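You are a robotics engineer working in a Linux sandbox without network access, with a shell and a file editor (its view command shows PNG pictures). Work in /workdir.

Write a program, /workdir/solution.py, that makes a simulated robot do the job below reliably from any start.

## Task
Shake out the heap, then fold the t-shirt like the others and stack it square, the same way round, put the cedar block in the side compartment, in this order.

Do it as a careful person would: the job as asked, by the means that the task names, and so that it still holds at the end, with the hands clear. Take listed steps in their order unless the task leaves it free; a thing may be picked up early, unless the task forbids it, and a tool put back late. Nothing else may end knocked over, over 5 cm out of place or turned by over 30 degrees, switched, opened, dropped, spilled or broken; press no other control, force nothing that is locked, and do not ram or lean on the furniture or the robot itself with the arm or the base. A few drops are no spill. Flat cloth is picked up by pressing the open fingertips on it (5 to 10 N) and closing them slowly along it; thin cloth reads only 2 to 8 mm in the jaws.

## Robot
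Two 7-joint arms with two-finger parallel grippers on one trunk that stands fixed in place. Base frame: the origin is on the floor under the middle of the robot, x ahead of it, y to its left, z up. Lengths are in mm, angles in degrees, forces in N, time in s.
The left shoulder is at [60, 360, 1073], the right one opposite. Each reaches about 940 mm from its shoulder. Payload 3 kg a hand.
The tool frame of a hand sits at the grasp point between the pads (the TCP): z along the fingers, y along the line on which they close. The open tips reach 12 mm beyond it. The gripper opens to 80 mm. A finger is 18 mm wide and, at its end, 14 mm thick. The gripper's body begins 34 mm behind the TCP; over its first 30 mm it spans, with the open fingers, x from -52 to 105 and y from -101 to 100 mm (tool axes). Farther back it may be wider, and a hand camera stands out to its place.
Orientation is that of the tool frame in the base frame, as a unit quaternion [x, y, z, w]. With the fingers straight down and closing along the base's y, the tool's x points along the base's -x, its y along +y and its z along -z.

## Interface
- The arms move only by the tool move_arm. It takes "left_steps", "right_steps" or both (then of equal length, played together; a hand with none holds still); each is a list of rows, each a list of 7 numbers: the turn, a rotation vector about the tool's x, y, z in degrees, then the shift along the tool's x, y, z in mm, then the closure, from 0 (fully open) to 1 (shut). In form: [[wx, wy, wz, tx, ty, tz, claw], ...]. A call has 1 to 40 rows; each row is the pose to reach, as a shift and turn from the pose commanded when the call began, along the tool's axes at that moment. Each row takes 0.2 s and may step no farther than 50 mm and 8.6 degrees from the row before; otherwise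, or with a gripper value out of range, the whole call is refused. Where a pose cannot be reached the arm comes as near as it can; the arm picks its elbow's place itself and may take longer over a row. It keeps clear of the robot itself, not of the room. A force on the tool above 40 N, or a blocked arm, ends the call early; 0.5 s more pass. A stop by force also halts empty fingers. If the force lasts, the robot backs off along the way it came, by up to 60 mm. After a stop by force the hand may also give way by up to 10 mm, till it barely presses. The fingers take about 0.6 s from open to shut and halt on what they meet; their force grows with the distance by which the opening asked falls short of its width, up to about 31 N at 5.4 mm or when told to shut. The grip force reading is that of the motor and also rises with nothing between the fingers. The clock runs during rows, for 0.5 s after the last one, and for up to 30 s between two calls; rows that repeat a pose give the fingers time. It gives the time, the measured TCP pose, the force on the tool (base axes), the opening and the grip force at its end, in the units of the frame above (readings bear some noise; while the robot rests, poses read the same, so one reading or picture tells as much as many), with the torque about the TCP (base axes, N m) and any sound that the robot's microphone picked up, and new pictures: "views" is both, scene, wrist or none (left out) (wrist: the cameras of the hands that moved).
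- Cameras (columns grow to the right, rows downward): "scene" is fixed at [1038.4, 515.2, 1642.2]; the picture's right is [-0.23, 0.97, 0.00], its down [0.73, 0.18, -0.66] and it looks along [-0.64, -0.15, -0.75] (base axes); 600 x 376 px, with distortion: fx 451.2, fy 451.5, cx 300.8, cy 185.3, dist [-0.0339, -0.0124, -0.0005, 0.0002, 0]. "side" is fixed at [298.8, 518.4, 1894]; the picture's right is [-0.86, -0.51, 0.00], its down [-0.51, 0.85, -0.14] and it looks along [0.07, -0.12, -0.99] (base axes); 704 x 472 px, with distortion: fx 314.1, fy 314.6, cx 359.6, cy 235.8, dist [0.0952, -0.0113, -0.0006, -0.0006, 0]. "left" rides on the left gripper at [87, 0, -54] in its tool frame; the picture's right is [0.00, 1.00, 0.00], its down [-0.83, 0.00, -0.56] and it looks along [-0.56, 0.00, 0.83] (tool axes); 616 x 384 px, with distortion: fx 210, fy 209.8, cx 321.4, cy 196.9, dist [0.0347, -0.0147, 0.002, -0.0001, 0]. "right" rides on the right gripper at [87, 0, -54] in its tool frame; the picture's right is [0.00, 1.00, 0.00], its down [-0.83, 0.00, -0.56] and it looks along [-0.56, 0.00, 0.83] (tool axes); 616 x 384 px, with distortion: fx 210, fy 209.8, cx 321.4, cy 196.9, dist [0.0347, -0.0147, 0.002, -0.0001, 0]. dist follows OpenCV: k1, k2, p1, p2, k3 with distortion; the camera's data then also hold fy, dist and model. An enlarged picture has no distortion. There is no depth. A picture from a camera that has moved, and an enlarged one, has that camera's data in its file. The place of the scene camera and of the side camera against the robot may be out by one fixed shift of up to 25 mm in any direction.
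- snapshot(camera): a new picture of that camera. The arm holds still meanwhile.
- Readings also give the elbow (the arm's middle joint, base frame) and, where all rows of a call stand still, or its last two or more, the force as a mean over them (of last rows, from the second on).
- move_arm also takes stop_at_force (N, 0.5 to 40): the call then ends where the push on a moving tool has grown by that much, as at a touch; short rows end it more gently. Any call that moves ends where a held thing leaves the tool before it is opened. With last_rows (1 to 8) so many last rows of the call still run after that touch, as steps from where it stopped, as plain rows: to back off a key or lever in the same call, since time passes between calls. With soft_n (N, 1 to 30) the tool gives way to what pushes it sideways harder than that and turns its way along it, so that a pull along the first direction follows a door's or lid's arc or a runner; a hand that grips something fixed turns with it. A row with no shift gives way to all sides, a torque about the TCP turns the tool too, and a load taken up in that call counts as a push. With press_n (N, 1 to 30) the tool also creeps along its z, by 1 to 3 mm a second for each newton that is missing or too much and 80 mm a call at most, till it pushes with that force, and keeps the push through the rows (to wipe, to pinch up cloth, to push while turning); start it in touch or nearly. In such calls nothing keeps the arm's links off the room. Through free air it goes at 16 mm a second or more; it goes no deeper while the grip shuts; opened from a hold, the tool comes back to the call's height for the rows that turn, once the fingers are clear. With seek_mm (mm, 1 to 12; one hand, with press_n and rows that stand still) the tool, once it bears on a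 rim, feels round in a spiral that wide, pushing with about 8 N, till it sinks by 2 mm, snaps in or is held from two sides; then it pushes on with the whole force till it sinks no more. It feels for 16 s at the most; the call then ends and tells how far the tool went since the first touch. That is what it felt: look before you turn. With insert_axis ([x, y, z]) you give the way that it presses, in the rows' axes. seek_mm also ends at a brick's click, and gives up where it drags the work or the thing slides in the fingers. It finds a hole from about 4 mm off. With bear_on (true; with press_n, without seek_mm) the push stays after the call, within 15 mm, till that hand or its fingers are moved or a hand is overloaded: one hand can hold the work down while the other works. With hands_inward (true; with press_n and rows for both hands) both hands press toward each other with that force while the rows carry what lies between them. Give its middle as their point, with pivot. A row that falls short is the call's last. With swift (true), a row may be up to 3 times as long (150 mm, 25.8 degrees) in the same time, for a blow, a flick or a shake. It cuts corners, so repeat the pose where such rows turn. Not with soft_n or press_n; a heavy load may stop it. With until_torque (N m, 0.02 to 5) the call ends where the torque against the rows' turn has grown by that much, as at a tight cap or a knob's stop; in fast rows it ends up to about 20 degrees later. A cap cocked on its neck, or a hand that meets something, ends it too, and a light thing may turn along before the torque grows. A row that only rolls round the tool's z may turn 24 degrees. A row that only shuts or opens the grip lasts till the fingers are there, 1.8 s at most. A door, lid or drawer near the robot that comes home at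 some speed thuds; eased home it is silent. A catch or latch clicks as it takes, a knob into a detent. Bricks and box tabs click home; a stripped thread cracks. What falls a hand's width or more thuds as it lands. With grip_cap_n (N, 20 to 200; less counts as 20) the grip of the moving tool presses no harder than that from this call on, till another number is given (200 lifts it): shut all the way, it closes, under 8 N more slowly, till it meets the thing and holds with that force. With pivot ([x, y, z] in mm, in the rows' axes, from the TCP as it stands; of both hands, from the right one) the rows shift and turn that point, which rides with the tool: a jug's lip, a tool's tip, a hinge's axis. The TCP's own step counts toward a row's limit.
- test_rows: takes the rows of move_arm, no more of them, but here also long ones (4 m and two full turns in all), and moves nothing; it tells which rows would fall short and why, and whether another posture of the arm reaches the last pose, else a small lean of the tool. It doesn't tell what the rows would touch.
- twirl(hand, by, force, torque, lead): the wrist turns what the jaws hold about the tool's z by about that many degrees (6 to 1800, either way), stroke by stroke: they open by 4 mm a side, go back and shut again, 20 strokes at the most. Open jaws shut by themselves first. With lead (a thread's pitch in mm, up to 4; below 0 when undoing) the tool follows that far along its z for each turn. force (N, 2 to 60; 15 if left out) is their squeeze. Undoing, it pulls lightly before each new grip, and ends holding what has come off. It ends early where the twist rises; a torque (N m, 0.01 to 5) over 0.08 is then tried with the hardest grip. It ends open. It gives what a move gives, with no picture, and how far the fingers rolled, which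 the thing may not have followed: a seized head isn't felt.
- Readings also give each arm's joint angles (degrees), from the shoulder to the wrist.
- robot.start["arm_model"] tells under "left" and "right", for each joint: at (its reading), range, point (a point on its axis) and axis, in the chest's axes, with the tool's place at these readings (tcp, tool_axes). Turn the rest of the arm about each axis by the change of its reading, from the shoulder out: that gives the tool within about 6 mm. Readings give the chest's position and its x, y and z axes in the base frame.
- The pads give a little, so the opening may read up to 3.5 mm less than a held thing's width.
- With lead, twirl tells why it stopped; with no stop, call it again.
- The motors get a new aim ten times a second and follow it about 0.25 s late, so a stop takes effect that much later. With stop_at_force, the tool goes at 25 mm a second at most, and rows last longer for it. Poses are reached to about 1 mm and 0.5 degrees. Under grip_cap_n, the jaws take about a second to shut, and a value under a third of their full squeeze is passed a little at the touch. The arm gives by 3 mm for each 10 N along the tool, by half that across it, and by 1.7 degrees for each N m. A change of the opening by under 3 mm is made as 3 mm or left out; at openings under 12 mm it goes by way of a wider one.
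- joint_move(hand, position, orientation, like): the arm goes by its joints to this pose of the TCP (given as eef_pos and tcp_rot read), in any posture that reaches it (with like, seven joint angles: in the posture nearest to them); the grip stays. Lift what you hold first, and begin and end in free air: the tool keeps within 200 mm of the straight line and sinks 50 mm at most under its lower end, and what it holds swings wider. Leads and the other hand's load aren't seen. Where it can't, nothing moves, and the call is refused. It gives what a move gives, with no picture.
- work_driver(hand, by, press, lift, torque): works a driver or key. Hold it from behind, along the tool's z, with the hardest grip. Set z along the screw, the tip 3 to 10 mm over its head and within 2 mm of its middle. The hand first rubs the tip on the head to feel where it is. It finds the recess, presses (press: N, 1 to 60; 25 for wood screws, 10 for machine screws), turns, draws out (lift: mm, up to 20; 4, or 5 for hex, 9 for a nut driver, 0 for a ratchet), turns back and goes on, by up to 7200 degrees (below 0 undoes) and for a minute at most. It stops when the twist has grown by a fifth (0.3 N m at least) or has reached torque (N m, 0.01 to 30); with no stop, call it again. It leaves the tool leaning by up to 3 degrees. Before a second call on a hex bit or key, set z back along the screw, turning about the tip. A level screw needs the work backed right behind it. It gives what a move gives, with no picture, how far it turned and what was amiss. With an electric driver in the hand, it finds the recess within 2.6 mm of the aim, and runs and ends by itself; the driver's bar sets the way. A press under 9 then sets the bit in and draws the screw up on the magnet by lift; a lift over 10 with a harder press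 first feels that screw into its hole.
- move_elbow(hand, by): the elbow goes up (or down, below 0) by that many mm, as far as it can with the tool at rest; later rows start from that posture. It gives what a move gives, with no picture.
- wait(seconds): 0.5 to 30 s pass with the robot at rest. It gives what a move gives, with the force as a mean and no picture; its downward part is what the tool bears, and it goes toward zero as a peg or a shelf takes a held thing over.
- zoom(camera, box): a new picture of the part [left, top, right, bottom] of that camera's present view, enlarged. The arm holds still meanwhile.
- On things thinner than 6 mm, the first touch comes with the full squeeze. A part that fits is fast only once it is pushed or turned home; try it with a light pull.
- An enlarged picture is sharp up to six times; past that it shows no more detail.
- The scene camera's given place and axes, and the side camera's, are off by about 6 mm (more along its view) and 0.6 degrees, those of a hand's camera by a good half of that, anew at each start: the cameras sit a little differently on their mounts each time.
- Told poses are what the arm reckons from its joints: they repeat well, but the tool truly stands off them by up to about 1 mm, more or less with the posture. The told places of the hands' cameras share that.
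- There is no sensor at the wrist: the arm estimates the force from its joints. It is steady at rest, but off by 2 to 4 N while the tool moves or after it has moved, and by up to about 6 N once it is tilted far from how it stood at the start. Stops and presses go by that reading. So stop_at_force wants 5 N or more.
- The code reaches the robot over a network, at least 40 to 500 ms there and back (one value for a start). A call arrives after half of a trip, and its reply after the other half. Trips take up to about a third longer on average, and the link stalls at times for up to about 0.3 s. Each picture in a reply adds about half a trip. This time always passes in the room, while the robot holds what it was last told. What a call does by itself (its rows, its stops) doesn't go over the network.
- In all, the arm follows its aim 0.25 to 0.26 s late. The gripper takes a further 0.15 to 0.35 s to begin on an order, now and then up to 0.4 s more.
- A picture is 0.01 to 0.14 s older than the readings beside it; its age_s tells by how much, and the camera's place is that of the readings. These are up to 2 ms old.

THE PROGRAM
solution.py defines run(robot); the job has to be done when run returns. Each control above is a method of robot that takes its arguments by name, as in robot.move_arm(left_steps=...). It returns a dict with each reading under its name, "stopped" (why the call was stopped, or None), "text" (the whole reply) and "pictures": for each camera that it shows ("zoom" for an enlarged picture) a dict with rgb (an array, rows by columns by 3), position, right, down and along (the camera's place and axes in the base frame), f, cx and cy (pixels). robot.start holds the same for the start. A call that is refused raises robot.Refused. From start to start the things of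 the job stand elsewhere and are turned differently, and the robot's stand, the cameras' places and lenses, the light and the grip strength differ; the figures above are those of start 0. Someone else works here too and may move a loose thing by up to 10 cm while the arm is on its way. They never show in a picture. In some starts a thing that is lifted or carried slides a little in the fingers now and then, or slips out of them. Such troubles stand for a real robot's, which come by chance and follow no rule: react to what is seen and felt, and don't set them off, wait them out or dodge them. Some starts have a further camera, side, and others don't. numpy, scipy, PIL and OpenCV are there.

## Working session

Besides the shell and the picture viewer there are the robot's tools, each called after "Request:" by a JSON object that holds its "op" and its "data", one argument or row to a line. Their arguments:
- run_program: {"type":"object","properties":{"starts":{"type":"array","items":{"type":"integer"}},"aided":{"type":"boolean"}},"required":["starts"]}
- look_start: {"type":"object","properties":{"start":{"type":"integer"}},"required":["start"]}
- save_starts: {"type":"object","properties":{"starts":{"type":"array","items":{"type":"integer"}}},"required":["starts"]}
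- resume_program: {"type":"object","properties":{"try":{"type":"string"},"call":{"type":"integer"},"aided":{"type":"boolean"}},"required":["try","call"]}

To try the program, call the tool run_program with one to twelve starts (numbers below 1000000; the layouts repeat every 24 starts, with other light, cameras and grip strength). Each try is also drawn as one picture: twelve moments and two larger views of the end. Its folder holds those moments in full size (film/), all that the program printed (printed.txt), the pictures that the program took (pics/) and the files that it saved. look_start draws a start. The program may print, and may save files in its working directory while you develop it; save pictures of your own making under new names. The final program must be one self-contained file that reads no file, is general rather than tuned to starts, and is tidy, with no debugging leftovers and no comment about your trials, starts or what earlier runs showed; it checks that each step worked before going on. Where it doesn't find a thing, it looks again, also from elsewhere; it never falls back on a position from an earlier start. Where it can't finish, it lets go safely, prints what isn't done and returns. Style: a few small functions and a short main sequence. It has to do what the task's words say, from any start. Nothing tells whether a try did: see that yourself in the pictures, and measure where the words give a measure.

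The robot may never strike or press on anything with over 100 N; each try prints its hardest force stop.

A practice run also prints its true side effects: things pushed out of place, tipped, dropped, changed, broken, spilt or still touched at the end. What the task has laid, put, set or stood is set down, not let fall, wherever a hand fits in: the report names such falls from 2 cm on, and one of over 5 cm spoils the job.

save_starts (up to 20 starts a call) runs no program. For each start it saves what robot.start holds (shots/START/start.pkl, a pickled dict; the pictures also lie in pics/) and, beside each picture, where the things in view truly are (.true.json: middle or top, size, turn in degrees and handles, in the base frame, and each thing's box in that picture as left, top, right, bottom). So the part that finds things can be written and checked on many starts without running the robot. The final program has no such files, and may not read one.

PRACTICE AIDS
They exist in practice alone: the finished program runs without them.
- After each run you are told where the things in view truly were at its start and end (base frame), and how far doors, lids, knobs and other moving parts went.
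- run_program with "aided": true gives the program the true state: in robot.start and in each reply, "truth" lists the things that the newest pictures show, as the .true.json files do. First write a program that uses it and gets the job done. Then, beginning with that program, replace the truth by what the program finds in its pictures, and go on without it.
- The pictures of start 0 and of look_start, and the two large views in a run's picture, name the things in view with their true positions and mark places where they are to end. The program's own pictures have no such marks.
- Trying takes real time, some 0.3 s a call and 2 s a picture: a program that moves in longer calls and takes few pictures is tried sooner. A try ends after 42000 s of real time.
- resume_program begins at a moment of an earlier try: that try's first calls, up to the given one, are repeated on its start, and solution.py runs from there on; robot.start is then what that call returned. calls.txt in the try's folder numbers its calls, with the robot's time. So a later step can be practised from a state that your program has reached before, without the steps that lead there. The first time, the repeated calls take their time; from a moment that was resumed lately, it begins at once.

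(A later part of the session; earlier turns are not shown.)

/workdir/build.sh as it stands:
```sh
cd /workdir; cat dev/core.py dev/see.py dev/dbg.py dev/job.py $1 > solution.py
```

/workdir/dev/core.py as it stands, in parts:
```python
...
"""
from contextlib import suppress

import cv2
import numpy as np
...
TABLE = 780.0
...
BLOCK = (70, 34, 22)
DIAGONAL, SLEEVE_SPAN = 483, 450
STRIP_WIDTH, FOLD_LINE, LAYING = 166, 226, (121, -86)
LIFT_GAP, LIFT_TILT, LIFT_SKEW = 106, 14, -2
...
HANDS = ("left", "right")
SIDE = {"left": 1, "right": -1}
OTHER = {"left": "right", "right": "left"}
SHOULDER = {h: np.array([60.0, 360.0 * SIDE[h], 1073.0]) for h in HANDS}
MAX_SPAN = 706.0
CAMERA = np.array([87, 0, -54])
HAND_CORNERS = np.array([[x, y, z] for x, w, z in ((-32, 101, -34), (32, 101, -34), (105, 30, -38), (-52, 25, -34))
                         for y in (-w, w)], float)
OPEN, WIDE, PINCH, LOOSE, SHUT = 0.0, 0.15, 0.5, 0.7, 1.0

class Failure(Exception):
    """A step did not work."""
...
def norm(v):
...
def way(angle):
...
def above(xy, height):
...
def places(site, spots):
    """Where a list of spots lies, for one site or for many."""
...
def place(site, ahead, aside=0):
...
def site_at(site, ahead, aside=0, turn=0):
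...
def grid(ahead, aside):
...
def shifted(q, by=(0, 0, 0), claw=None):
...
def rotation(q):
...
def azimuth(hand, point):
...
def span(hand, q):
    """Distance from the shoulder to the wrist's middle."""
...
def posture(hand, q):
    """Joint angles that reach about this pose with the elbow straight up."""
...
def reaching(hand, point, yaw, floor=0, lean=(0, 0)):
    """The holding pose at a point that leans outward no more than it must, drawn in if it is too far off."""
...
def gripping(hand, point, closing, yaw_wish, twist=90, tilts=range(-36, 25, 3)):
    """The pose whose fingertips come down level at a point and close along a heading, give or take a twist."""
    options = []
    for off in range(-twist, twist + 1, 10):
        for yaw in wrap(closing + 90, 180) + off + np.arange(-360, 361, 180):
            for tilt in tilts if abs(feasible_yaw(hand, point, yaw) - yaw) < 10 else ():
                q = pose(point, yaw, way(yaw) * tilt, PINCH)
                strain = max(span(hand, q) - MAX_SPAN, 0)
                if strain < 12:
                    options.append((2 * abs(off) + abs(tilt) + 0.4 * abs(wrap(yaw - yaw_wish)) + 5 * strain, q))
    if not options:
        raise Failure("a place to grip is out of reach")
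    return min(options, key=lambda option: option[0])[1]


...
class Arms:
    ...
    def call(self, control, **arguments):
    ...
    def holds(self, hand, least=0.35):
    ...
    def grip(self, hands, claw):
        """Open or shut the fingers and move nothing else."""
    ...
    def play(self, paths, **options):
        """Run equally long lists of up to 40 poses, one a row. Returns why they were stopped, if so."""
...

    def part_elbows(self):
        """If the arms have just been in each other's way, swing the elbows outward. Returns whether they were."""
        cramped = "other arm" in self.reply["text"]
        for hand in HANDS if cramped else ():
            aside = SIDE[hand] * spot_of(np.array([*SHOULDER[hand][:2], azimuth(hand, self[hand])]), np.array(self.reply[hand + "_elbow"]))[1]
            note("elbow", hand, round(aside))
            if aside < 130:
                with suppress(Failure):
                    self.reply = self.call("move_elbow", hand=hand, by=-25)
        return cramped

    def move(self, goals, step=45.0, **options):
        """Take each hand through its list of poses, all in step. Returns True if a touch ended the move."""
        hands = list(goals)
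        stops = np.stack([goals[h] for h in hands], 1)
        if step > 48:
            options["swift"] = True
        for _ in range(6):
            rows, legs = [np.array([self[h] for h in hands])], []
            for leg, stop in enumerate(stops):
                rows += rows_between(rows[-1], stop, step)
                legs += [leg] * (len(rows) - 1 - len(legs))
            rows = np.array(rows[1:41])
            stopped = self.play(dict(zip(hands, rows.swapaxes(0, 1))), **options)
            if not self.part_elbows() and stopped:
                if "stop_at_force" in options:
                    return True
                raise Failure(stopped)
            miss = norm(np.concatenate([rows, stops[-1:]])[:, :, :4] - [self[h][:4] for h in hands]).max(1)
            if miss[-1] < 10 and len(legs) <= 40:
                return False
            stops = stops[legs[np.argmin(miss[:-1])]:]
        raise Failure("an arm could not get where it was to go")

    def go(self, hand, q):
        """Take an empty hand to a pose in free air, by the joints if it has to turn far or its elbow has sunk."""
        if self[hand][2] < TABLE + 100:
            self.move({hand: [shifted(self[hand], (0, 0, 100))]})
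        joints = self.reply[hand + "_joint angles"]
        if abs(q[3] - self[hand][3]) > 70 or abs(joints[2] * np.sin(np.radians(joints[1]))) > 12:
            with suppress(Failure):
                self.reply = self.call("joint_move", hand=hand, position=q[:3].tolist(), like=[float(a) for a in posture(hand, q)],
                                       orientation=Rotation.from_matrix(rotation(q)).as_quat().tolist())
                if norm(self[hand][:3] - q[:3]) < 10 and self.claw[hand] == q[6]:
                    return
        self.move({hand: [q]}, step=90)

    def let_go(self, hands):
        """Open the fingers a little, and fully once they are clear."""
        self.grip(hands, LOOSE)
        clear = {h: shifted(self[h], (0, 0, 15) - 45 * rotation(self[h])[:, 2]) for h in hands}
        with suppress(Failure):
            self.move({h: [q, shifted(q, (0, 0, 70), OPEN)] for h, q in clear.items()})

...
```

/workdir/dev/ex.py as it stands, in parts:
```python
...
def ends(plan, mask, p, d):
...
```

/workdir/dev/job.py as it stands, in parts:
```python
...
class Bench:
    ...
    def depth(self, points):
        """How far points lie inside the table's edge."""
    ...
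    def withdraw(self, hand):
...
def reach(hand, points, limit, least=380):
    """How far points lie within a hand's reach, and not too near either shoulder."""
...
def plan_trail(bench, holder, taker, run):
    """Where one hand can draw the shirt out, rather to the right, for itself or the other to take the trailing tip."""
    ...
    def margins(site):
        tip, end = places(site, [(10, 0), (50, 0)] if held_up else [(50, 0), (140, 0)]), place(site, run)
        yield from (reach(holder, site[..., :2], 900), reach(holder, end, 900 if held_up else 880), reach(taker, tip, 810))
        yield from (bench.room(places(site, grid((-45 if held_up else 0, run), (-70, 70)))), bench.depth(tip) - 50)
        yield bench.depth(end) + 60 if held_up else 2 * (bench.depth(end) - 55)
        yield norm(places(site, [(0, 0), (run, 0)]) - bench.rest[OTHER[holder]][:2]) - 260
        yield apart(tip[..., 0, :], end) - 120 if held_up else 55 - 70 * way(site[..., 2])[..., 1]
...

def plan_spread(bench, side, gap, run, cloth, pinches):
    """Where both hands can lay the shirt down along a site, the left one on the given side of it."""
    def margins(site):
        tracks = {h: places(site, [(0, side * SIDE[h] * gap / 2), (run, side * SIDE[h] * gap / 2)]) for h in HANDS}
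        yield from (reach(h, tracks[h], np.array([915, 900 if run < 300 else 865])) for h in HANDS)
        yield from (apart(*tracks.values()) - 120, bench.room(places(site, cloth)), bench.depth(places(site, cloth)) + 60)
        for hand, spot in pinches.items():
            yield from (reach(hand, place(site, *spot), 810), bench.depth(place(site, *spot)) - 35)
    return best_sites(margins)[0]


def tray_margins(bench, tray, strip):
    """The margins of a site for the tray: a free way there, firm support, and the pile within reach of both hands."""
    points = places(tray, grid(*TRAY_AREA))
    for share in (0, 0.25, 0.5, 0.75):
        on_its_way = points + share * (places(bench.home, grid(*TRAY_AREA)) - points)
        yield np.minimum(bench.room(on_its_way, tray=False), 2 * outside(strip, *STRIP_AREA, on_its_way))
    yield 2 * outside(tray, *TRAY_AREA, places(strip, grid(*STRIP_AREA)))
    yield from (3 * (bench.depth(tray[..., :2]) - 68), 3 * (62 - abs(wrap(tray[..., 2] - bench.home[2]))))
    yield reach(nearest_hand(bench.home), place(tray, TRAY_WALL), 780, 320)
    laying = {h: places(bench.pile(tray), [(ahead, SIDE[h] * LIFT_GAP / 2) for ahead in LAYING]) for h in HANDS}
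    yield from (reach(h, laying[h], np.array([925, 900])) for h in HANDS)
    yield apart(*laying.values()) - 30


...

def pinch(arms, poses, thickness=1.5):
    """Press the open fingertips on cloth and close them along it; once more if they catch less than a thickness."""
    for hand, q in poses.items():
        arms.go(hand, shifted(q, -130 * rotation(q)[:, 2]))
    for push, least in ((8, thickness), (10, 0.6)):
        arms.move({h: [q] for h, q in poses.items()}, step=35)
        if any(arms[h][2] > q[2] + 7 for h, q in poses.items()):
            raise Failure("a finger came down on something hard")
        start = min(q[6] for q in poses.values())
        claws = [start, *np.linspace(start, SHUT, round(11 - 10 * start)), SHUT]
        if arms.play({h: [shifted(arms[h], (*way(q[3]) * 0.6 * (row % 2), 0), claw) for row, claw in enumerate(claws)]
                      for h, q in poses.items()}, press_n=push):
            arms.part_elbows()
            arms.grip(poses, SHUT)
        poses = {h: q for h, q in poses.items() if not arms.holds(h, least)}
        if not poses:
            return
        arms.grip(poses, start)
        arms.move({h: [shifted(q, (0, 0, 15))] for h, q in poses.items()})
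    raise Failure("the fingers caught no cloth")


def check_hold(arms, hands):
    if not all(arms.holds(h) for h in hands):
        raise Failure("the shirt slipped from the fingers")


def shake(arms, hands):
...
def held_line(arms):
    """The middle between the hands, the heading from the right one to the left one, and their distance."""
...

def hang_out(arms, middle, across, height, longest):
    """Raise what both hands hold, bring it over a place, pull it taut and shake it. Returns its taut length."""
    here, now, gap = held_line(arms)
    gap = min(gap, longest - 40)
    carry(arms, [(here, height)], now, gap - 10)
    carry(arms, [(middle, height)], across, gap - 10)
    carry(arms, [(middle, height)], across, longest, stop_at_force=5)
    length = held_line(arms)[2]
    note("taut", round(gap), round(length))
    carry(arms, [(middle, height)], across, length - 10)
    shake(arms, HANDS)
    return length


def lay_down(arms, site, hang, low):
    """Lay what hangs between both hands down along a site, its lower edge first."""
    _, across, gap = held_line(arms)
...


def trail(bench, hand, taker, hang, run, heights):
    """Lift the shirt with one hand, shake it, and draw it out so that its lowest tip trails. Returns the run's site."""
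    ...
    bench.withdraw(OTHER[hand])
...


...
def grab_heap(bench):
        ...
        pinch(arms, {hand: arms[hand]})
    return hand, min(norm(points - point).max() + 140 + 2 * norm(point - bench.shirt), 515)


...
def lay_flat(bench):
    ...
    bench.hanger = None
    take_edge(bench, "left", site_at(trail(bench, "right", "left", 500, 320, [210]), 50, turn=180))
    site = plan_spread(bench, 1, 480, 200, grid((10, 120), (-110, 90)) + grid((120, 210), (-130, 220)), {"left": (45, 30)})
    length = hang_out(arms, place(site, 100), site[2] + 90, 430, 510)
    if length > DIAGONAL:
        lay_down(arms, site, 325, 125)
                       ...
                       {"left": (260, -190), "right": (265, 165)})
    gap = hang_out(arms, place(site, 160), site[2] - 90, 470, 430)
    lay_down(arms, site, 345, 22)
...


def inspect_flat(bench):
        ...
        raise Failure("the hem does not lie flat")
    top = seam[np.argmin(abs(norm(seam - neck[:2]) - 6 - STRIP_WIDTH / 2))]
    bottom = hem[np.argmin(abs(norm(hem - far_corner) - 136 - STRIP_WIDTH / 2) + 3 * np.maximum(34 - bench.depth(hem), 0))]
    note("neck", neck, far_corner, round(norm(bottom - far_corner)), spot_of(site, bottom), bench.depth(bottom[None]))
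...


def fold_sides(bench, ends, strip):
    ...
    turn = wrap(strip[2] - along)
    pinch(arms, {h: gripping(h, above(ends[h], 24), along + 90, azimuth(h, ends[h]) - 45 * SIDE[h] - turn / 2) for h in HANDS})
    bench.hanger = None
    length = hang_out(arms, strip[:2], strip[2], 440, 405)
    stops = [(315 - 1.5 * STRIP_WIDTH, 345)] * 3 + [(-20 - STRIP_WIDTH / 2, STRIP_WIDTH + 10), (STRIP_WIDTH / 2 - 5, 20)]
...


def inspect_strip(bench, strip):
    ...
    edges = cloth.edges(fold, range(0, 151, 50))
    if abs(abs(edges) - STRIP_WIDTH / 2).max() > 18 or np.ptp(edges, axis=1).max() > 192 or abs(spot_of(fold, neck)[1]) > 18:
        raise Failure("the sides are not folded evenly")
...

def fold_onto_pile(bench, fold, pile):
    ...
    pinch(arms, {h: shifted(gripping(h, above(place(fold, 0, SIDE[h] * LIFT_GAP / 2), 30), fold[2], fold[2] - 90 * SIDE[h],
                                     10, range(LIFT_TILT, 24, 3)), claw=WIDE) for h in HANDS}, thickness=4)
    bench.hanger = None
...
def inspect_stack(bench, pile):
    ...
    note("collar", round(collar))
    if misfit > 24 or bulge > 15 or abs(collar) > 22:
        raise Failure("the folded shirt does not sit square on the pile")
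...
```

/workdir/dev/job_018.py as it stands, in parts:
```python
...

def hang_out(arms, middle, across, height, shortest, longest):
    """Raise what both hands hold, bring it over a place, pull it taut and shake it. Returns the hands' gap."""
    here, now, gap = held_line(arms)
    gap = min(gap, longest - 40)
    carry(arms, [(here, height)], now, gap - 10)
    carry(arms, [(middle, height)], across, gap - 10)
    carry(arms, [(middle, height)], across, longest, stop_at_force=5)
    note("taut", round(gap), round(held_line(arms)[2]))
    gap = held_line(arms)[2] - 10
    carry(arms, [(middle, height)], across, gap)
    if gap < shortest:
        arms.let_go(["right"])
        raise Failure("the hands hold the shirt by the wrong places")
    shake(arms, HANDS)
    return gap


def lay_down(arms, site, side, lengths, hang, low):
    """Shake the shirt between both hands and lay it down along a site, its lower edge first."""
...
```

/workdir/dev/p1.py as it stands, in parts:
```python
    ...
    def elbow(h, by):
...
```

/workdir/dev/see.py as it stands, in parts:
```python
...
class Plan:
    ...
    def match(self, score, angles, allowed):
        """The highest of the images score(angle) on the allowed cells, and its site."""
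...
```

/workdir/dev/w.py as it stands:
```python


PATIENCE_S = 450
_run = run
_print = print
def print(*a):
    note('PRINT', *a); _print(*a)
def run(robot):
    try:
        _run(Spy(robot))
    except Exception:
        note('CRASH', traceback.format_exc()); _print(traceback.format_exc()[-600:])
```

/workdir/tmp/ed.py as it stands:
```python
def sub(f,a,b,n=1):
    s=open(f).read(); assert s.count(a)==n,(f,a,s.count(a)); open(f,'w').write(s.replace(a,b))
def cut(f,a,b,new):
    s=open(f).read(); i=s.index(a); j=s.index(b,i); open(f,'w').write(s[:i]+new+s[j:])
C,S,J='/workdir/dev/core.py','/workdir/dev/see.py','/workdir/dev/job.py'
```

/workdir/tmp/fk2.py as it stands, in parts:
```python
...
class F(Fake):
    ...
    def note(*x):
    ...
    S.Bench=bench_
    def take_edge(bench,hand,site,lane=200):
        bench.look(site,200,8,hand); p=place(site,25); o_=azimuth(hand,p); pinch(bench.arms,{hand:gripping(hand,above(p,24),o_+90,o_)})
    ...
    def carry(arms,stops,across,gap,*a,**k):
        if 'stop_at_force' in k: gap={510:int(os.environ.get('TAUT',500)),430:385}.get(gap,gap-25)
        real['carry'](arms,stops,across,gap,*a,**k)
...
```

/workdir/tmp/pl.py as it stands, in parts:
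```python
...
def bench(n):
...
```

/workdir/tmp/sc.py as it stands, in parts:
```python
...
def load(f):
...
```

View /workdir/tmp/a.png

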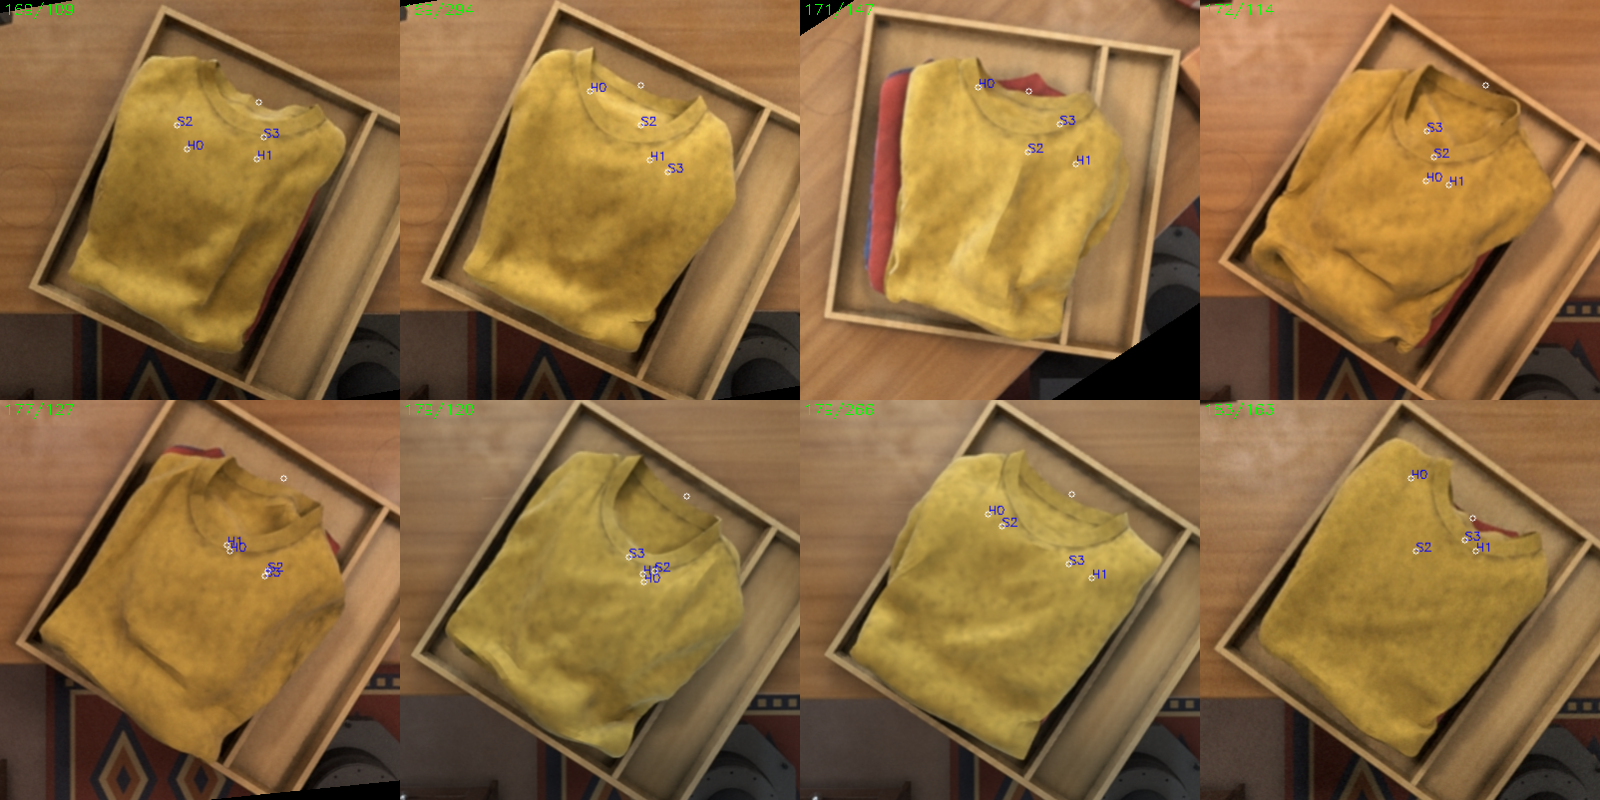

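```bash
cd /workdir && grep -n "band\|^flat\|^neck\|^strip\|^stack\|collar" runs/019_start183/log.txt | cut -c1-200; python3 - <<'EOF'
import pickle,cv2,glob,numpy as np,re
L=open('/workdir/runs/019_start183/log.txt').read().splitlines()
ims=[]
for i,l in enumerate(L):
    if l.startswith(('band','strip','stack')):
        n=next(int(re.match(r'\s+#(\d+) zoom',x)[1]) for x in L[i::-1] if re.match(r'\s+#(\d+) zoom',x))
        p=list(pickle.load(open(glob.glob(f'/workdir/runs/019_start183/{n:03d}_*.pkl')[0],'rb'))['pictures'].values())[0]
        im=cv2.resize(p['rgb'][...,::-1],(770,480)); cv2.putText(im,f'{n} {l[:6]}',(5,20),0,.7,(0,255,0),2); ims.append(im)
while len(ims)%2: ims.append(0*ims[0])
cv2.imwrite('/workdir/tmp/a.png',np.vstack([np.hstack(ims[i:i+2]) for i in range(0,len(ims),2)]))
EOF
```

```text
171:flat 0.83 [663.  105.1  78. ]
173:band [48 15 14 26 36 43 32 16 16 11  2  2 -1  0 -1  3]
174:neck [681.8 320.6  81.7] [768.  -96.4] 219 [-217.9   70.2] [49.]
197:strip [656.9  42.9  31.9] neck [226.    0.2] 3 [[-78, -82, -83, -83, -81, -79, -74], [79, 86, 85, 83, 82, 83, 84]]
236:stack [-114.4  -96.1] [120.2 100.3] [234.6 196.4] misfit 7 bulge 7 [[-81, -84, -91, -91, -87], [89, 94, 99, 97, 94]]
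237:collar -11
```

View /workdir/tmp/a.png

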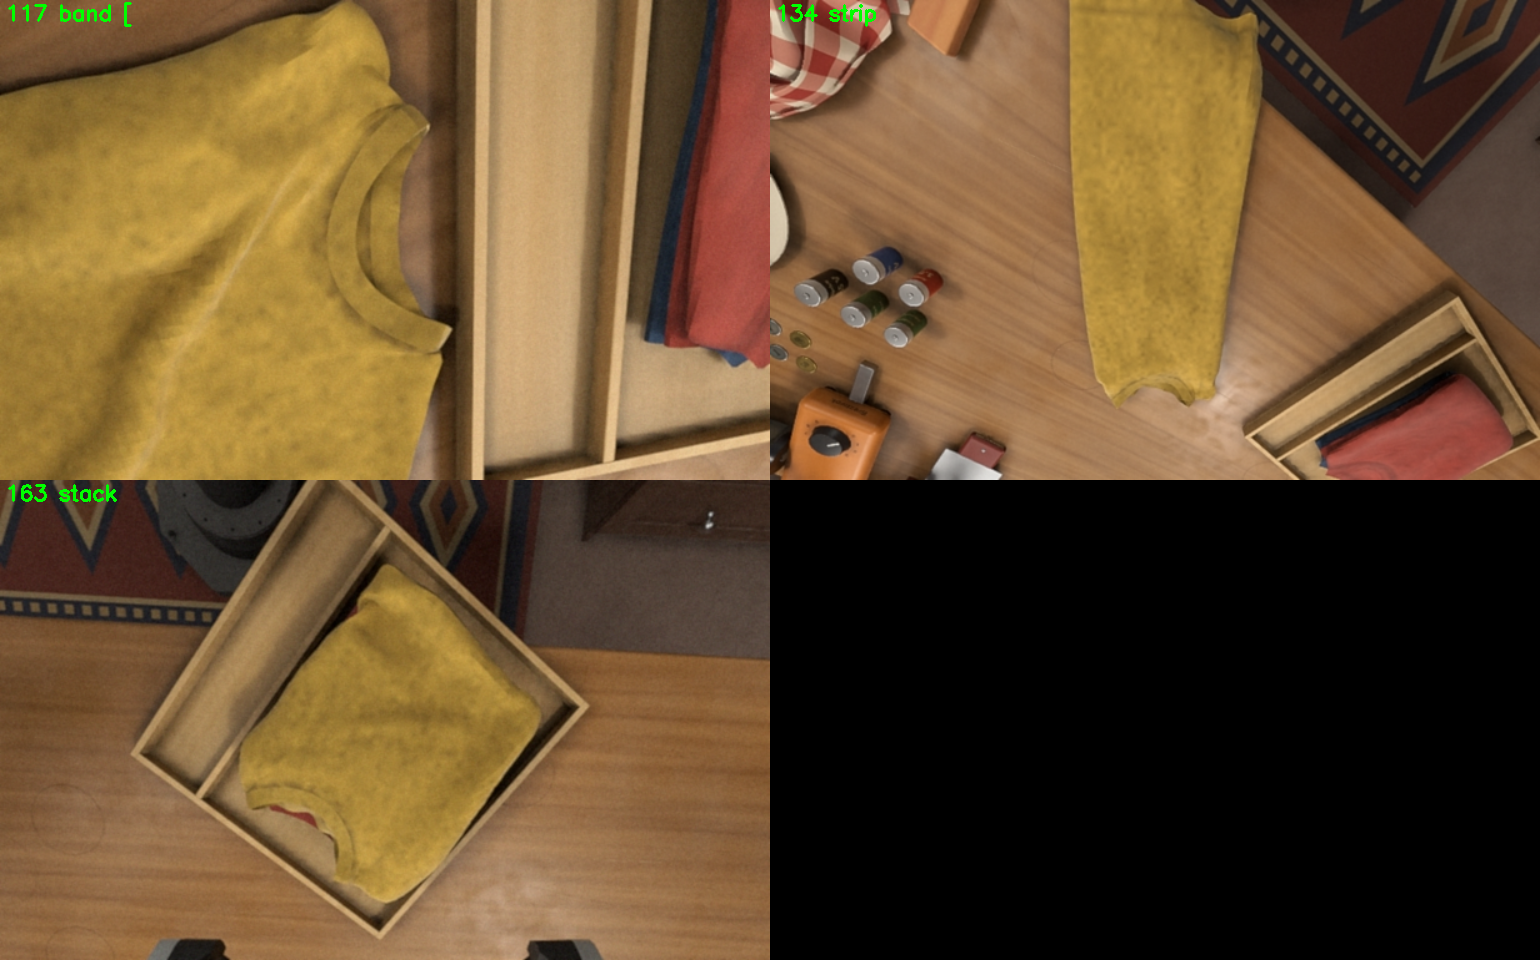

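```bash
cd /workdir && for f in runs/01[4-8]_start*/log.txt; do grep -H -n "other arm" $f | head -3 | sed -e 's/F\[[^]]*\]//g' -e 's/ hand out of reach, approached as far as the arm can://' -e 's/  */ /g' | cut -c6-290; done | head -40; grep -n "#184" -B6 -A6 runs/019_start176/log.txt | sed -e 's/F\[[^]]*\]//g' -e 's/  */ /g' | cut -c1-200
```

```text
014_start102/log.txt:144: #104 t=240.9 (5807) 11 L[658 208 798] o6.6 j[ 13 36 2 112 -2 32 -49] R[715 90 797] o7.6 j[ 19 70 27 53 -19 58 -68] stopped in row 1 (left hand): the arm was blocked (arm near the other arm); the commanded pose is now the meas
014_start102/log.txt:157:<run_path>.Failure: stopped in row 1 (left hand): the arm was blocked (arm near the other arm); the commanded pose is now the measured one
014_start112/log.txt:139: #100 t=201.0 (4655) 4 L[639 62 909] o39.9 j[ 13 30 16 103 -10 49 -30] R[684 -30 910] o39.9 j[-22 72 78 84 -70 80 -58] left row 1 (row 1: the arm would meet the other arm; short by 26.0 mm and 0.0 degrees) right hand out of reach, approached as far as the arm 
014_start112/log.txt:140: #101 t=201.8 (4658) 4 L[639 62 902] o39.9 j[ 13 30 16 103 -11 48 -29] R[684 -30 903] o39.9 j[-21 73 77 84 -70 79 -58] left row 1 (row 1: the arm would meet the other arm; short by 18.0 mm and 0.0 degrees) right hand out of reach, approached as far as the arm 
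014_start112/log.txt:141: #102 t=202.6 (4661) 4 L[638 61 890] o39.9 j[ 13 31 16 104 -11 47 -29] R[684 -30 892] o39.9 j[-21 73 76 84 -70 78 -58] left row 1 (row 1: the arm would meet the other arm; short by 14.0 mm and 0.0 degrees) right hand out of reach, approached as far as the arm 
014_start97/log.txt:140: #100 t=232.9 (5393) 9 R[712 55 922] o40.1 j[ 0 73 70 57 -64 84 -59] right row 9 (row 9: the arm would meet the other arm; short by 12.0 mm and 3.0 degrees)
014_start97/log.txt:141: #101 t=234.6 (5400) 1 R[712 52 922] o40.1 j[ 0 73 70 58 -64 83 -59] right row 1 (row 1: the arm would meet the other arm; short by 11.0 mm and 3.0 degrees)
014_start97/log.txt:142: #102 t=235.8 (5404) 1 R[712 54 920] o40.1 j[ 0 73 70 58 -64 83 -59] right row 1 (row 1: the arm would meet the other arm; short by 11.0 mm and 2.0 degrees)
014_start99/log.txt:89: #59 t=141.3 (4213) 23 L[275 805 810] o3.1 j[-136 50 66 133 -73 46 40] R[242 406 806] o3.9 j[ 60 67 29 58 -31 58 34] left row 23 (row 23: the arm would meet the other arm; short by 12.0 mm and 0.0 degrees)
014_start99/log.txt:92: #62 t=145.6 (4336) 4 L[268 803 855] o24.1 j[-132 29 62 138 -48 34 26] left row 2 (row 2: the arm would meet the other arm; short by 8.0 mm and 0.0 degrees)
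014_start99/log.txt:93: #63 t=147.9 (4404) 3 L[268 803 909] o79.8 j[-131 11 65 141 -18 33 6] left row 3 (row 3: the arm would meet the other arm; short by 19.0 mm and 0.0 degrees)
016_start120/log.txt:90: #60 t=148.2 (4848) 4 L[329 764 841] o24.2 j[-140 72 81 135 -86 70 5] R[273 400 861] o23.9 j[ 67 59 12 60 -12 59 83] left row 2 (row 2: the arm would meet the other arm; short by 21.0 mm and 0.0 degrees)
016_start120/log.txt:105: #71 t=170.1 (5050) 10 L[372 739 858] o2.1 j[-38 13 -12 140 7 26 29] R[339 405 861] o2.1 j[ 60 62 17 58 -17 52 -8] stopped in row 3 (left hand): the arm was blocked (arm near the other arm); the commanded pose is now the meas
016_start120/log.txt:120:<run_path>.Failure: stopped in row 3 (left hand): the arm was blocked (arm near the other arm); the commanded pose is now the measured one
016_start128/log.txt:143: #98 t=259.4 (6651) 4 L[ 484 -166 804] o4.2 j[ 51 40 0 106 -18 23 47] R[ 580 -196 804] o6.6 j[ 9 30 7 119 7 43 -150] stopped in row 2 (left hand): the arm was blocked (arm near the other arm); the commanded pose is now the meas
016_start128/log.txt:156:<run_path>.Failure: stopped in row 2 (left hand): the arm was blocked (arm near the other arm); the commanded pose is now the measured one
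016_start131/log.txt:138: #95 t=222.2 (5457) 4 L[612 -88 833] o68.0 j[ 36 41 4 99 -14 27 29] R[ 715 -128 810] o68.0 j[ -10 59 38 77 -26 66 -129] left row 4 (row 4: the arm would meet the other arm; short by 23.0 mm and 0.0 degrees)
017_start11/log.txt:9: #8 t=15.4 (62) 4 L[ 477 -160 822] o79.9 j[ 40 38 12 107 -31 28 54] R[ 581 -195 810] o79.9 j[ 16 29 0 119 12 44 -153] left row 4 (row 4: the arm would meet the other arm; short by 23.0 mm and 0.0 degrees)
017_start11/log.txt:12: #11 t=18.5 (74) 7 L[ 480 -161 885] o0.0 j[ 40 30 12 110 -30 28 53] R[ 582 -194 908] o0.0 j[ 16 17 0 120 10 52 -151] left row 1 (row 1: the arm would meet the other arm; short by 22.0 mm and 0.0 degrees)
017_start11/log.txt:13: #12 t=19.6 (78) 7 L[ 480 -161 922] o0.0 j[ 38 26 14 111 -27 32 51] R[ 582 -194 956] o0.0 j[ 15 12 0 119 9 58 -150] left row 2 (row 2: the arm would meet the other arm; short by 18.0 mm and 0.0 degrees)
018_start147/log.txt:91: #60 t=159.9 (3877) 25 L[301 784 820] o3.2 j[-132 45 66 135 -69 43 -4] R[266 440 813] o2.9 j[ 60 70 30 54 -36 49 102] left row 24 (row 24: the arm would meet the other arm; short by 9.0 mm and 0.0 degrees)
018_start153/log.txt:147: #104 t=233.4 (5553) 1 L[684 143 801] o67.7 j[ 5 40 14 107 7 27 -64] stopped in row 1 (left hand): the arm was blocked (arm near the other arm); the commanded pose is now the meas
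018_start155/log.txt:147: #104 t=218.3 (5159) 6 L[ 608 -125 831] o67.6 j[ 37 45 5 93 -15 30 29] R[ 712 -171 823] o67.6 j[ -16 56 41 83 -28 64 -128] left row 5 (row 5: the arm would meet the other arm; short by 8.0 mm and 0.0 degrees)
270- #181 t=467.5 (11440) 8 L[550 638 795] o3.4 j[-28 30 -2 124 2 26 -1] 
271-site [ 425.8 -256.9 50.6] [145 197 42 7 12 394 28 1]
272- #182 move_arm None [[486, 566, 959], [569, 590, 961], [578, 603, 1165], [517, 689, 1129]] [ 542 636 1282] 0.11 1351.0
273- #182 t=471.5 (11545) 13 L[ 553 640 1346] o3.4 j[-26 6 -4 70 0 101 0] 
274- #183 move_arm None [[478, 569, 956], [574, 572, 960], [578, 601, 1166], [512, 678, 1123]] [ 550 637 1276] 0.12 1351.0
275- #183 t=474.5 (11632) 8 L[ 554 639 1346] o3.4 j[-25 6 -5 70 0 101 0] 
276: #184 move_arm None [[355, -190, 906], [364, -262, 908], [410, -288, 1124], [464, -198, 1075]] [ 439 -258 1235] 0.12 1307.0
277: #184 t=480.2 (11813) 24 L[ 424 -257 1309] o3.1 j[ 35 31 43 51 -24 88 9] left hand out of reach, approached as far as the arm can: row 23 (row 23: the arm would meet the other arm; short by 10.0 m
278-elbow left 37
279- #185 t=484.1 (11988) move_elbow L[ 424 -258 1308] o3.1 j[ 94 43 -76 49 50 95 -16] 
280-elbow right -5
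281- #186 t=486.6 (12099) move_elbow R[ 676 -397 1183] o80.0 j[-39 37 60 62 -28 113 12] 
282- #187 t=487.9 (12162) 2 L[ 426 -257 1295] o3.1 j[ 94 44 -75 49 50 96 -16] 
283- #188 move_arm None [[452, -69, 801], [483, -165, 794], [638, -18, 787], [650, 77, 787]] [680 39 798] 0.26 867.0
```

```bash
cd /workdir && cat > tmp/ed20.py <<'EOF'
exec(open('/workdir/tmp/ed.py').read())
sub(C,'STRIP_WIDTH, FOLD_LINE, LAYING = 166, 226, (121, -86)','STRIP_WIDTH, FOLD_LINE, LAYING = 160, 226, (121, -86)')
sub(C,'DIAGONAL, SLEEVE_SPAN = 483, 450\n','SLEEVE_SPAN = 450\n')
sub(C,'MAX_SPAN = 706.0\n','MIN_SPAN, MAX_SPAN = 240.0, 706.0\nELBOW_OUT = np.array([-1, 0.2, 1, 0, -1, 0.25, 0.7])\n')
sub(C,'OPEN, WIDE, PINCH, LOOSE, SHUT = 0.0, 0.15, 0.5, 0.7, 1.0','OPEN, WIDE, BROAD, PINCH, LOOSE, SHUT = 0.0, 0.15, 0.27, 0.5, 0.7, 1.0')
sub(C,'strain = max(span(hand, q) - MAX_SPAN, 0)','strain = max(span(hand, q) - MAX_SPAN, MIN_SPAN - span(hand, q), 0)')
cut(C,'    def part_elbows(self):','    def move(self, goals','''    def swing(self, hand, q, elbow_out):
        """Go to a pose by the joints, the elbow swung outward by an angle. Returns whether the hand got there."""
        with suppress(Failure):
            self.reply = self.call("joint_move", hand=hand, position=q[:3].tolist(),
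                                   orientation=Rotation.from_matrix(rotation(q)).as_quat().tolist(),
                                   like=(posture(hand, q) + elbow_out * ELBOW_OUT).tolist())
            return norm(self[hand][:3] - q[:3]) < 10
        return False

''')
sub(C,'        for _ in range(6):\n            rows, legs','        parted = False\n        for _ in range(6):\n            rows, legs')
sub(C,'''            if not self.part_elbows() and stopped:
''','''            if "other arm" in self.reply["text"] and not parted:
                parted = True
                for hand in (h for h in HANDS if self[h][2] > TABLE + 100):
                    self.swing(hand, self[hand], 35)
            elif stopped:
''')
cut(C,'    def go(self, hand, q):','    def let_go','''    def go(self, hand, q, elbow_out=0):
        """Take an empty hand to a pose in free air, by the joints if it has to turn far or to shift its elbow."""
        if self[hand][2] < TABLE + 100:
            self.move({hand: [shifted(self[hand], (0, 0, 100))]})
        joints = self.reply[hand + "_joint angles"]
        by_joints = elbow_out or abs(q[3] - self[hand][3]) > 70 or abs(joints[2] * np.sin(np.radians(joints[1]))) > 12
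        if not (by_joints and self.swing(hand, q, elbow_out) and self.claw[hand] == q[6]):
            self.move({hand: [q]}, step=90)

''')

sub(J,'''        yield bench.depth(end) + 60 if held_up else 2 * (bench.depth(end) - 55)
''','''        yield bench.depth(end) + 60 if held_up else 2 * (bench.depth(places(site, [(120, 0), (run, 0)])) - 90)
''')
sub(J,'def plan_spread(','''def plan_run_up(bench, hand, site):
    """Where a hand can begin to drag the shirt toward a site: as far off and as straight behind it as there is room."""
    def worth(turn, length):
        lane = places(site_at(site, 0, turn=turn), grid((-length, 0), (-50, 50)))
        room = min(bench.room(lane, tray=False).min(), reach(hand, lane, 930, 240).min(), 0)
        return room + (length - abs(turn)) / 10
    turn, length = max(product(range(-60, 61, 20), (0, 50, 100, 150)), key=lambda option: worth(*option))
    note("run-up", turn, length, round(worth(turn, length)))
    return place(site_at(site, 0, turn=turn), -length)


def plan_spread(''')
sub(C,'from contextlib import suppress\n','from contextlib import suppress\nfrom itertools import product\n')
sub(J,'bench.depth(place(site, *spot)) - 35)','bench.depth(place(site, *spot)) - 45)')
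sub(J,'3 * (62 - abs(','3 * (70 - abs(')
sub(J,'TRAY_WALL), 780, 320)','TRAY_WALL), 780, 255)')
sub(J,'laying[h], np.array([925, 900])) for','laying[h], np.array([925, 900]), 315) for')
cut(J,'def pinch(','def check_hold','''def pinch(arms, poses, thickness=1.5, elbow_out=0):
    """Press the open fingertips on cloth and close them along it; once more, wider, if they catch less than a thickness."""
    for hand, q in poses.items():
        arms.go(hand, shifted(q, -130 * rotation(q)[:, 2]), elbow_out)
    for push, least in ((8, thickness), (10, 0.6)):
        arms.move({h: [q] for h, q in poses.items()}, step=35)
        if any(arms[h][2] > q[2] + 7 for h, q in poses.items()):
            raise Failure("a finger came down on something hard")
        shares = [0, *np.linspace(0, 1, round(11 - 10 * min(q[6] for q in poses.values()))), 1]
        if arms.play({h: [shifted(arms[h], (*way(q[3]) * 0.6 * (row % 2), 0), np.interp(share, (0, 1), (q[6], SHUT)))
                          for row, share in enumerate(shares)] for h, q in poses.items()}, press_n=push):
            arms.grip(poses, SHUT)
        poses = {h: shifted(q, claw=q[6] - 0.12) for h, q in poses.items() if not arms.holds(h, least)}
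        if not poses:
            return
        arms.grip(poses, min(q[6] for q in poses.values()).clip(OPEN))
        arms.move({h: [shifted(arms[h], (0, 0, 25))] for h in poses})
    raise Failure("the fingers caught no cloth")


''')
cut(J,'def hang_out(','def lay_down','''def hang_out(arms, middle, across, height, shortest, longest):
    """Raise what both hands hold, bring it over a place, pull it taut and shake it. Returns its taut length."""
    here, now, gap = held_line(arms)
    gap, length = min(gap, longest - 40) - 10, 0
    carry(arms, [(here, height)], now, gap)
    carry(arms, [(middle, height)], across, gap)
    for _ in range(4):
        carry(arms, [(middle, height)], across, longest, stop_at_force=6)
        before, length = length, held_line(arms)[2]
        note("taut", round(gap), round(length))
        carry(arms, [(middle, height)], across, length - 10)
        if not before + 8 < length < shortest:
            break
    shake(arms, HANDS)
    return length


''')
cut(J,'def trail(','def take_edge','''def trail(bench, hand, taker, hang, stops):
    """Lift the shirt with one hand, shake it, and drag it from a height through (ahead, height) stops.

    Its lowest tip trails behind. Returns the site that the stops count from.
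    """
    arms, run = bench.arms, stops[-1][0]
    site = plan_trail(bench, hand, taker, run)
    start, yaw = plan_run_up(bench, hand, site), azimuth(hand, site)
    bench.withdraw(OTHER[hand])
    arms.move({hand: [reaching(hand, above(arms[hand], 570), arms[hand][3])]})
    shake(arms, [hand])
    arms.move({hand: [reaching(hand, above(start, height), yaw) for height in (565, hang, hang)]})
    bench.shirt = place(site, 0.7 * run)
    arms.move({hand: [reaching(hand, above(place(site, ahead), height), yaw) for ahead, height in stops]}, step=40)
    check_hold(arms, [hand])
    return site


def put_down(bench, hand, hang=470):
    """Shake the shirt with the hand that holds it, drag it straight and let go. Returns the site of its lowest tip."""
    site = trail(bench, hand, "right", hang, [(150, hang - 80), (350, max(hang - 215, 30)), (350, 30)])
    bench.arms.let_go([hand])
    return site_at(site, 120, turn=180)


''')
sub(J,'min(norm(points - point).max() + 140 + 2 * norm(point - bench.shirt), 515)','min(norm(points - point).max() + 95 + 2 * norm(point - bench.shirt), 470)')
sub(J,'trail(bench, "right", "left", 500, 320, [210])','trail(bench, "right", "left", 475, [(60, 460), (330, 210)])')
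sub(J,'''site[2] + 90, 430, 510)
    if length > DIAGONAL:''','''site[2] + 90, 430, 485, 510)
    if length > SLEEVE_SPAN:''')
sub(J,'site[2] - 90, 470, 430)','site[2] - 90, 470, 365, 430)')
sub(J,'- 6 - STRIP_WIDTH / 2))]','- 9 - STRIP_WIDTH / 2))]')
sub(J,'- 136 - STRIP_WIDTH / 2) + 3 * np.maximum(34 - bench.depth(hem), 0))]','- 139 - STRIP_WIDTH / 2) + 3 * np.maximum(42 - bench.depth(hem), 0))]')
sub(J,'''    pinch(arms, {h: gripping(h, above(ends[h], 24), along + 90, azimuth(h, ends[h]) - 45 * SIDE[h] - turn / 2) for h in HANDS})
''','''    poses = {h: gripping(h, above(ends[h], 24), along + 90, azimuth(h, ends[h]) - 45 * SIDE[h] - turn / 2) for h in HANDS}
    pinch(arms, {**poses, "right": shifted(poses["right"], claw=BROAD)}, thickness=2.85)
''')
sub(J,'strip[2], 440, 405)','strip[2], 440, 368, 405)')
sub(J,'.max() > 192 or','.max() > 188 or')
sub(J,'for h in HANDS}, thickness=4)','for h in HANDS}, thickness=4, elbow_out=30)')
sub(J,'bulge > 15','bulge > 18')
EOF
python3 tmp/ed20.py && sh build.sh dev/w.py && sed -i 's/gap={510:int/gap={510:int/' tmp/fk2.py && python3 tmp/fk2.py 97 101 104 96 2>&1 | tail -70 | cut -c1-200
```

```text
97 A sim 212 cpu 14 worst [ 705  104 -115   53]
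bench [622.8 564.1 281.5] [609.1 591.4 373.1] [ 552.6 -376.9] [477.5 -96.   10. ]
  [112 269  31] [ 395   90 -113] 34 [34 67 99 56 99 99 42 99 99 70 99 99 99 63 68 99 99 88 55 47]
  [284  71 -50] 56 [99 99 59 56 57 99 99 99]
run-up 0 150 15
  [ 211  282 -148] 56 [56 99 99 60 99 64 99 83]
run-up 0 50 5
  [227 127 -39] 107 [99 99 99 99 99 99 99]
  [ 24 382 136] 22 [38 99 99 22 73 99 99 99 35]
flat 0.8 [658.8 141.3  46.6]
neck [802.4 293.3  46.4] [ 625.4 -111.7] 220 [-205.9   70. ] [70.4]
strip [658.9 105.4  32. ] neck [226.   0.] 0 [[-89, -89, -89, -89, -89, -89, -89], [89, 89, 89, 89, 89, 89, 89]]
  [ 392   90 -115] 45 [70 99 99 99 69 69 99 99 91 61 45]
stack [-113.4  -93.6] [112.3  92.3] [225.8 185.9] misfit 3 bulge 2 [[-92, -92, -92, -92, -92], [89, 90, 90, 90, 91]]
collar -1
route ('left', array([587.2, 438.4, 371.5]), 5)
101 C sim 217 cpu 14 worst [ 705  104 -153   59]
bench [781.2 635.2 281. ] [766.3 661.3 372.9] [ 700.7 -380.6] [614.  -50.5 170. ]
  [ 38 134  14] [ 339   75 -122] -9 [ 2  9 99 19 99 99 86  6 99  6 99 99 99 16 16 80 99 99 -9 43]
  [-277  169  -97] 38 [99 99 99 38 96 47 99 99]
run-up 0 0 0
  [242  78 -53] 32 [35 42 99 33 32 99 99 99]
run-up 20 150 13
  [160  72 -13] 77 [85 99 99 82 99 99 77]
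  [118 351 171] 19 [46 33 99 24 55 99 74 99 19]
flat 0.8 [733.4 192.9  81.8]
neck [763.1 399.5  81.8] [851.6 -32.5] 218 [-205.8   69.1] [83.6]
strip [673.9  84.7  14.3] neck [226.   0.] 0 [[-89, -88, -88, -89, -89, -88, -89], [89, 89, 88, 89, 89, 89, 89]]
  [ 337   72 -122] -6 [ 5 99 99 99 21  9 79 99 99 -6 43]
stack [-112.8  -94.2] [112.  92.] [224.8 186.1] misfit 4 bulge 2 [[-92, -92, -92, -92, -92], [90, 90, 90, 90, 90]]
collar -1
route ('left', array([744.4, 509.9, 371. ]), 5)
104 B sim 224 cpu 20 worst [ 712  104 -129   90]
bench [622.2 867.8 269. ] [612.5 898.5 360. ] [ 553.  -136.3] [460. 191. 170.]
  [-490  122   68] [109  79 -96] -19 [ -2  29  99  99  99 -18  99  99 -19  20  99  99  99  99  57  99  99  47  19  62]
  [-282  146  -94] 45 [99 82 99 45 90 52 99 99]
run-up 0 0 0
  [-366  125  -93] 63 [99 68 99 63 77 99 99 99]
run-up 40 150 11
  [201 118 -29] 76 [99 99 99 76 99 99 99]
  [118 348 170] 21 [99 34 99 21 60 99 88 38 22]
flat 0.8 [580.9 447.   80.2]
neck [616.5 653.4  80.2] [693.  218.4] 219 [-206.    69.8] [85.]
strip [ 517.5 -202.    68.5] neck [226.    0.2] 0 [[-89, -89, -89, -89, -89, -89, -89], [89, 89, 89, 89, 89, 89, 89]]
  [ 138   73 -112] 27 [27 99 99 99 99 42 99 99 88 28 39]
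stack [-113.4  -93.9] [111.5  92.1] [224.9 186. ] misfit 4 bulge 2 [[-92, -92, -92, -92, -92], [89, 89, 90, 90, 90]]
collar -1
route ('left', array([560.2, 752.8, 359. ]), 5)
96 I sim 227 cpu 23 worst [ 705  104 -126   91]
bench [ 82.2 875.3 320.5] [ 54.5 887.6 412.4] [780.9 123.6] [509. 282.  40.]
  [-312   39   -5] [ 142  148 -153] -20 [  1 -20  38  90  99  99  24  99  99  13  99  99  99  99  99  19  29  18  15  31]
  [-206   28  -62] -8 [99 -8 -7  0  1 -4 99 70]
run-up 0 150 15
  [-336  116 -114] 56 [59 67 83 67 56 69 99 99]
run-up 0 100 10
  [213 231 -57] 51 [99 51 99 57 99 70 99]
  [ -4 354 124] -15 [ 99 -11  51   0  26  99  99 -15 -10]
flat 0.8 [ 452.1  570.2 -275.3]
neck [ 471.8  778.7 -275.1] [582.  351.2] 185 [-205.2   35.7] [41.6]
strip [646.7 107.4  44.5] neck [226.   -0.3] 0 [[-89, -89, -89, -89, -89, -88, -89], [89, 88, 89, 89, 88, 89, 88]]
  [ 147  149 -153] 14 [19 99 99 99 99 99 17 24 20 14 29]
stack [-113.6  -93.9] [111.6  92.4] [225.2 186.3] misfit 4 bulge 2 [[-91, -92, -92, -92, -92], [90, 90, 90, 90, 90]]
collar -1
route ('left', array([133.5, 755.3, 410.5]), 5)
```

```bash
cd /workdir && python3 tmp/pm.py 018:144 018:147 019:169 019:170 019:172 019:173 019:176 019:179 019:183 016:134 2>&1 | tail -50 | cut -c1-160; python3 -c "
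import cv2; im=cv2.imread('/workdir/tmp/a.png'); cv2.imwrite('/workdir/tmp/a.png',cv2.resize(im,None,fx=.75,fy=.75,interpolation=cv2.INTER_AREA))"
```

```text
018:144
    site [564.7 178.3 -12.3] [156  -5  -9   3   2  -1 292  70]
    site [627.3 205.2 -44.3] [ 99   2  -5   6  39  -1 747 104]
    site [606.4 578.3 180.8] [ 83 -11  68   0  22 115 241 -10 -13]
018:147
    site [596.7 237.  -45. ] [171  13   2   8  45   9 162 105]
    site [603.6 229.2 -45. ] [ 98  18   2  19  44   8 702 104]
    site [560.  623.  186.1] [ 69 -32  53  -7  15  99 205 -21 -19]
019:169
    site [472.7 140.1  -3.4] [ 88  81  70  75  73 205 278  59]
    site [471.  287.3 -51.5] [133 148  58  56  56 117 131 110]
    site [784.4  30.7 137.3] [ 40 201 150  20  70 148 281 197  33]
019:170
    site [611.2   3.3  34.2] [243  24  10  16   7  49 147  16]
    site [ 768.1 -286.3  -97.2] [188 162 108  48 101  57 659 124]
    site [930.7 139.1 173.8] [ 23  11 262  24  46 177  52 117   9]
019:172
    site [615.4 217.3 -66. ] [193  43  26  32  32  44  47 119]
    site [ 716.5 -338.   -98.6] [243 194 160  40  94  44 680 124]
    site [ 903.5  130.3 -186. ] [ 50  39 263  25  67 205  64 145  26]
019:173
    site [567.6  58.6  21.7] [210  30  18  26  16  82 210  29]
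    site [ 695.1 -232.6  -95. ] [252 236 174  42  85  49 630 125]
    site [901.7 167.1 170.8] [ 43  37 253  23  58 194  82 123  21]
019:176
    site [ 426.5 -257.2   50.6] [146 197  43   6  12  33  27   1]
    site [565.8  13.5 -98.7] [249  74 159  44  99  51 594 124]
    site [ 760.5  409.  -192.6] [136  37 136  21  63 189 107  30  25]
019:179
    site [543.1 -67.7  25.2] [255  33 106  46  34 115  97  25]
    site [607.9  41.7 -54.3] [221 119 118  81  83 168  85 112]
    site [ 886.1  -65.3 -174.5] [ 74  64 275  53  99 202  60 208  85]
019:183
    site [573.5 217.6 -58.8] [153  57  50  74  49  91  66 115]
    site [576.  191.4 -51.5] [145  95  60  61  57 121  98 110]
    site [865.8  51.8 168.1] [ 61 117 263  23  67 214 105 214  27]
016:134
    site [539.3  54.   17.4] [189  42  46  64  37 127 213  34]
    site [ 670.4 -287.9 -100.3] [235 232 208  36  99  43 668 124]
    site [867.7 133.2 166.6] [ 62  93 248  24  65 211 114 164  27]
```

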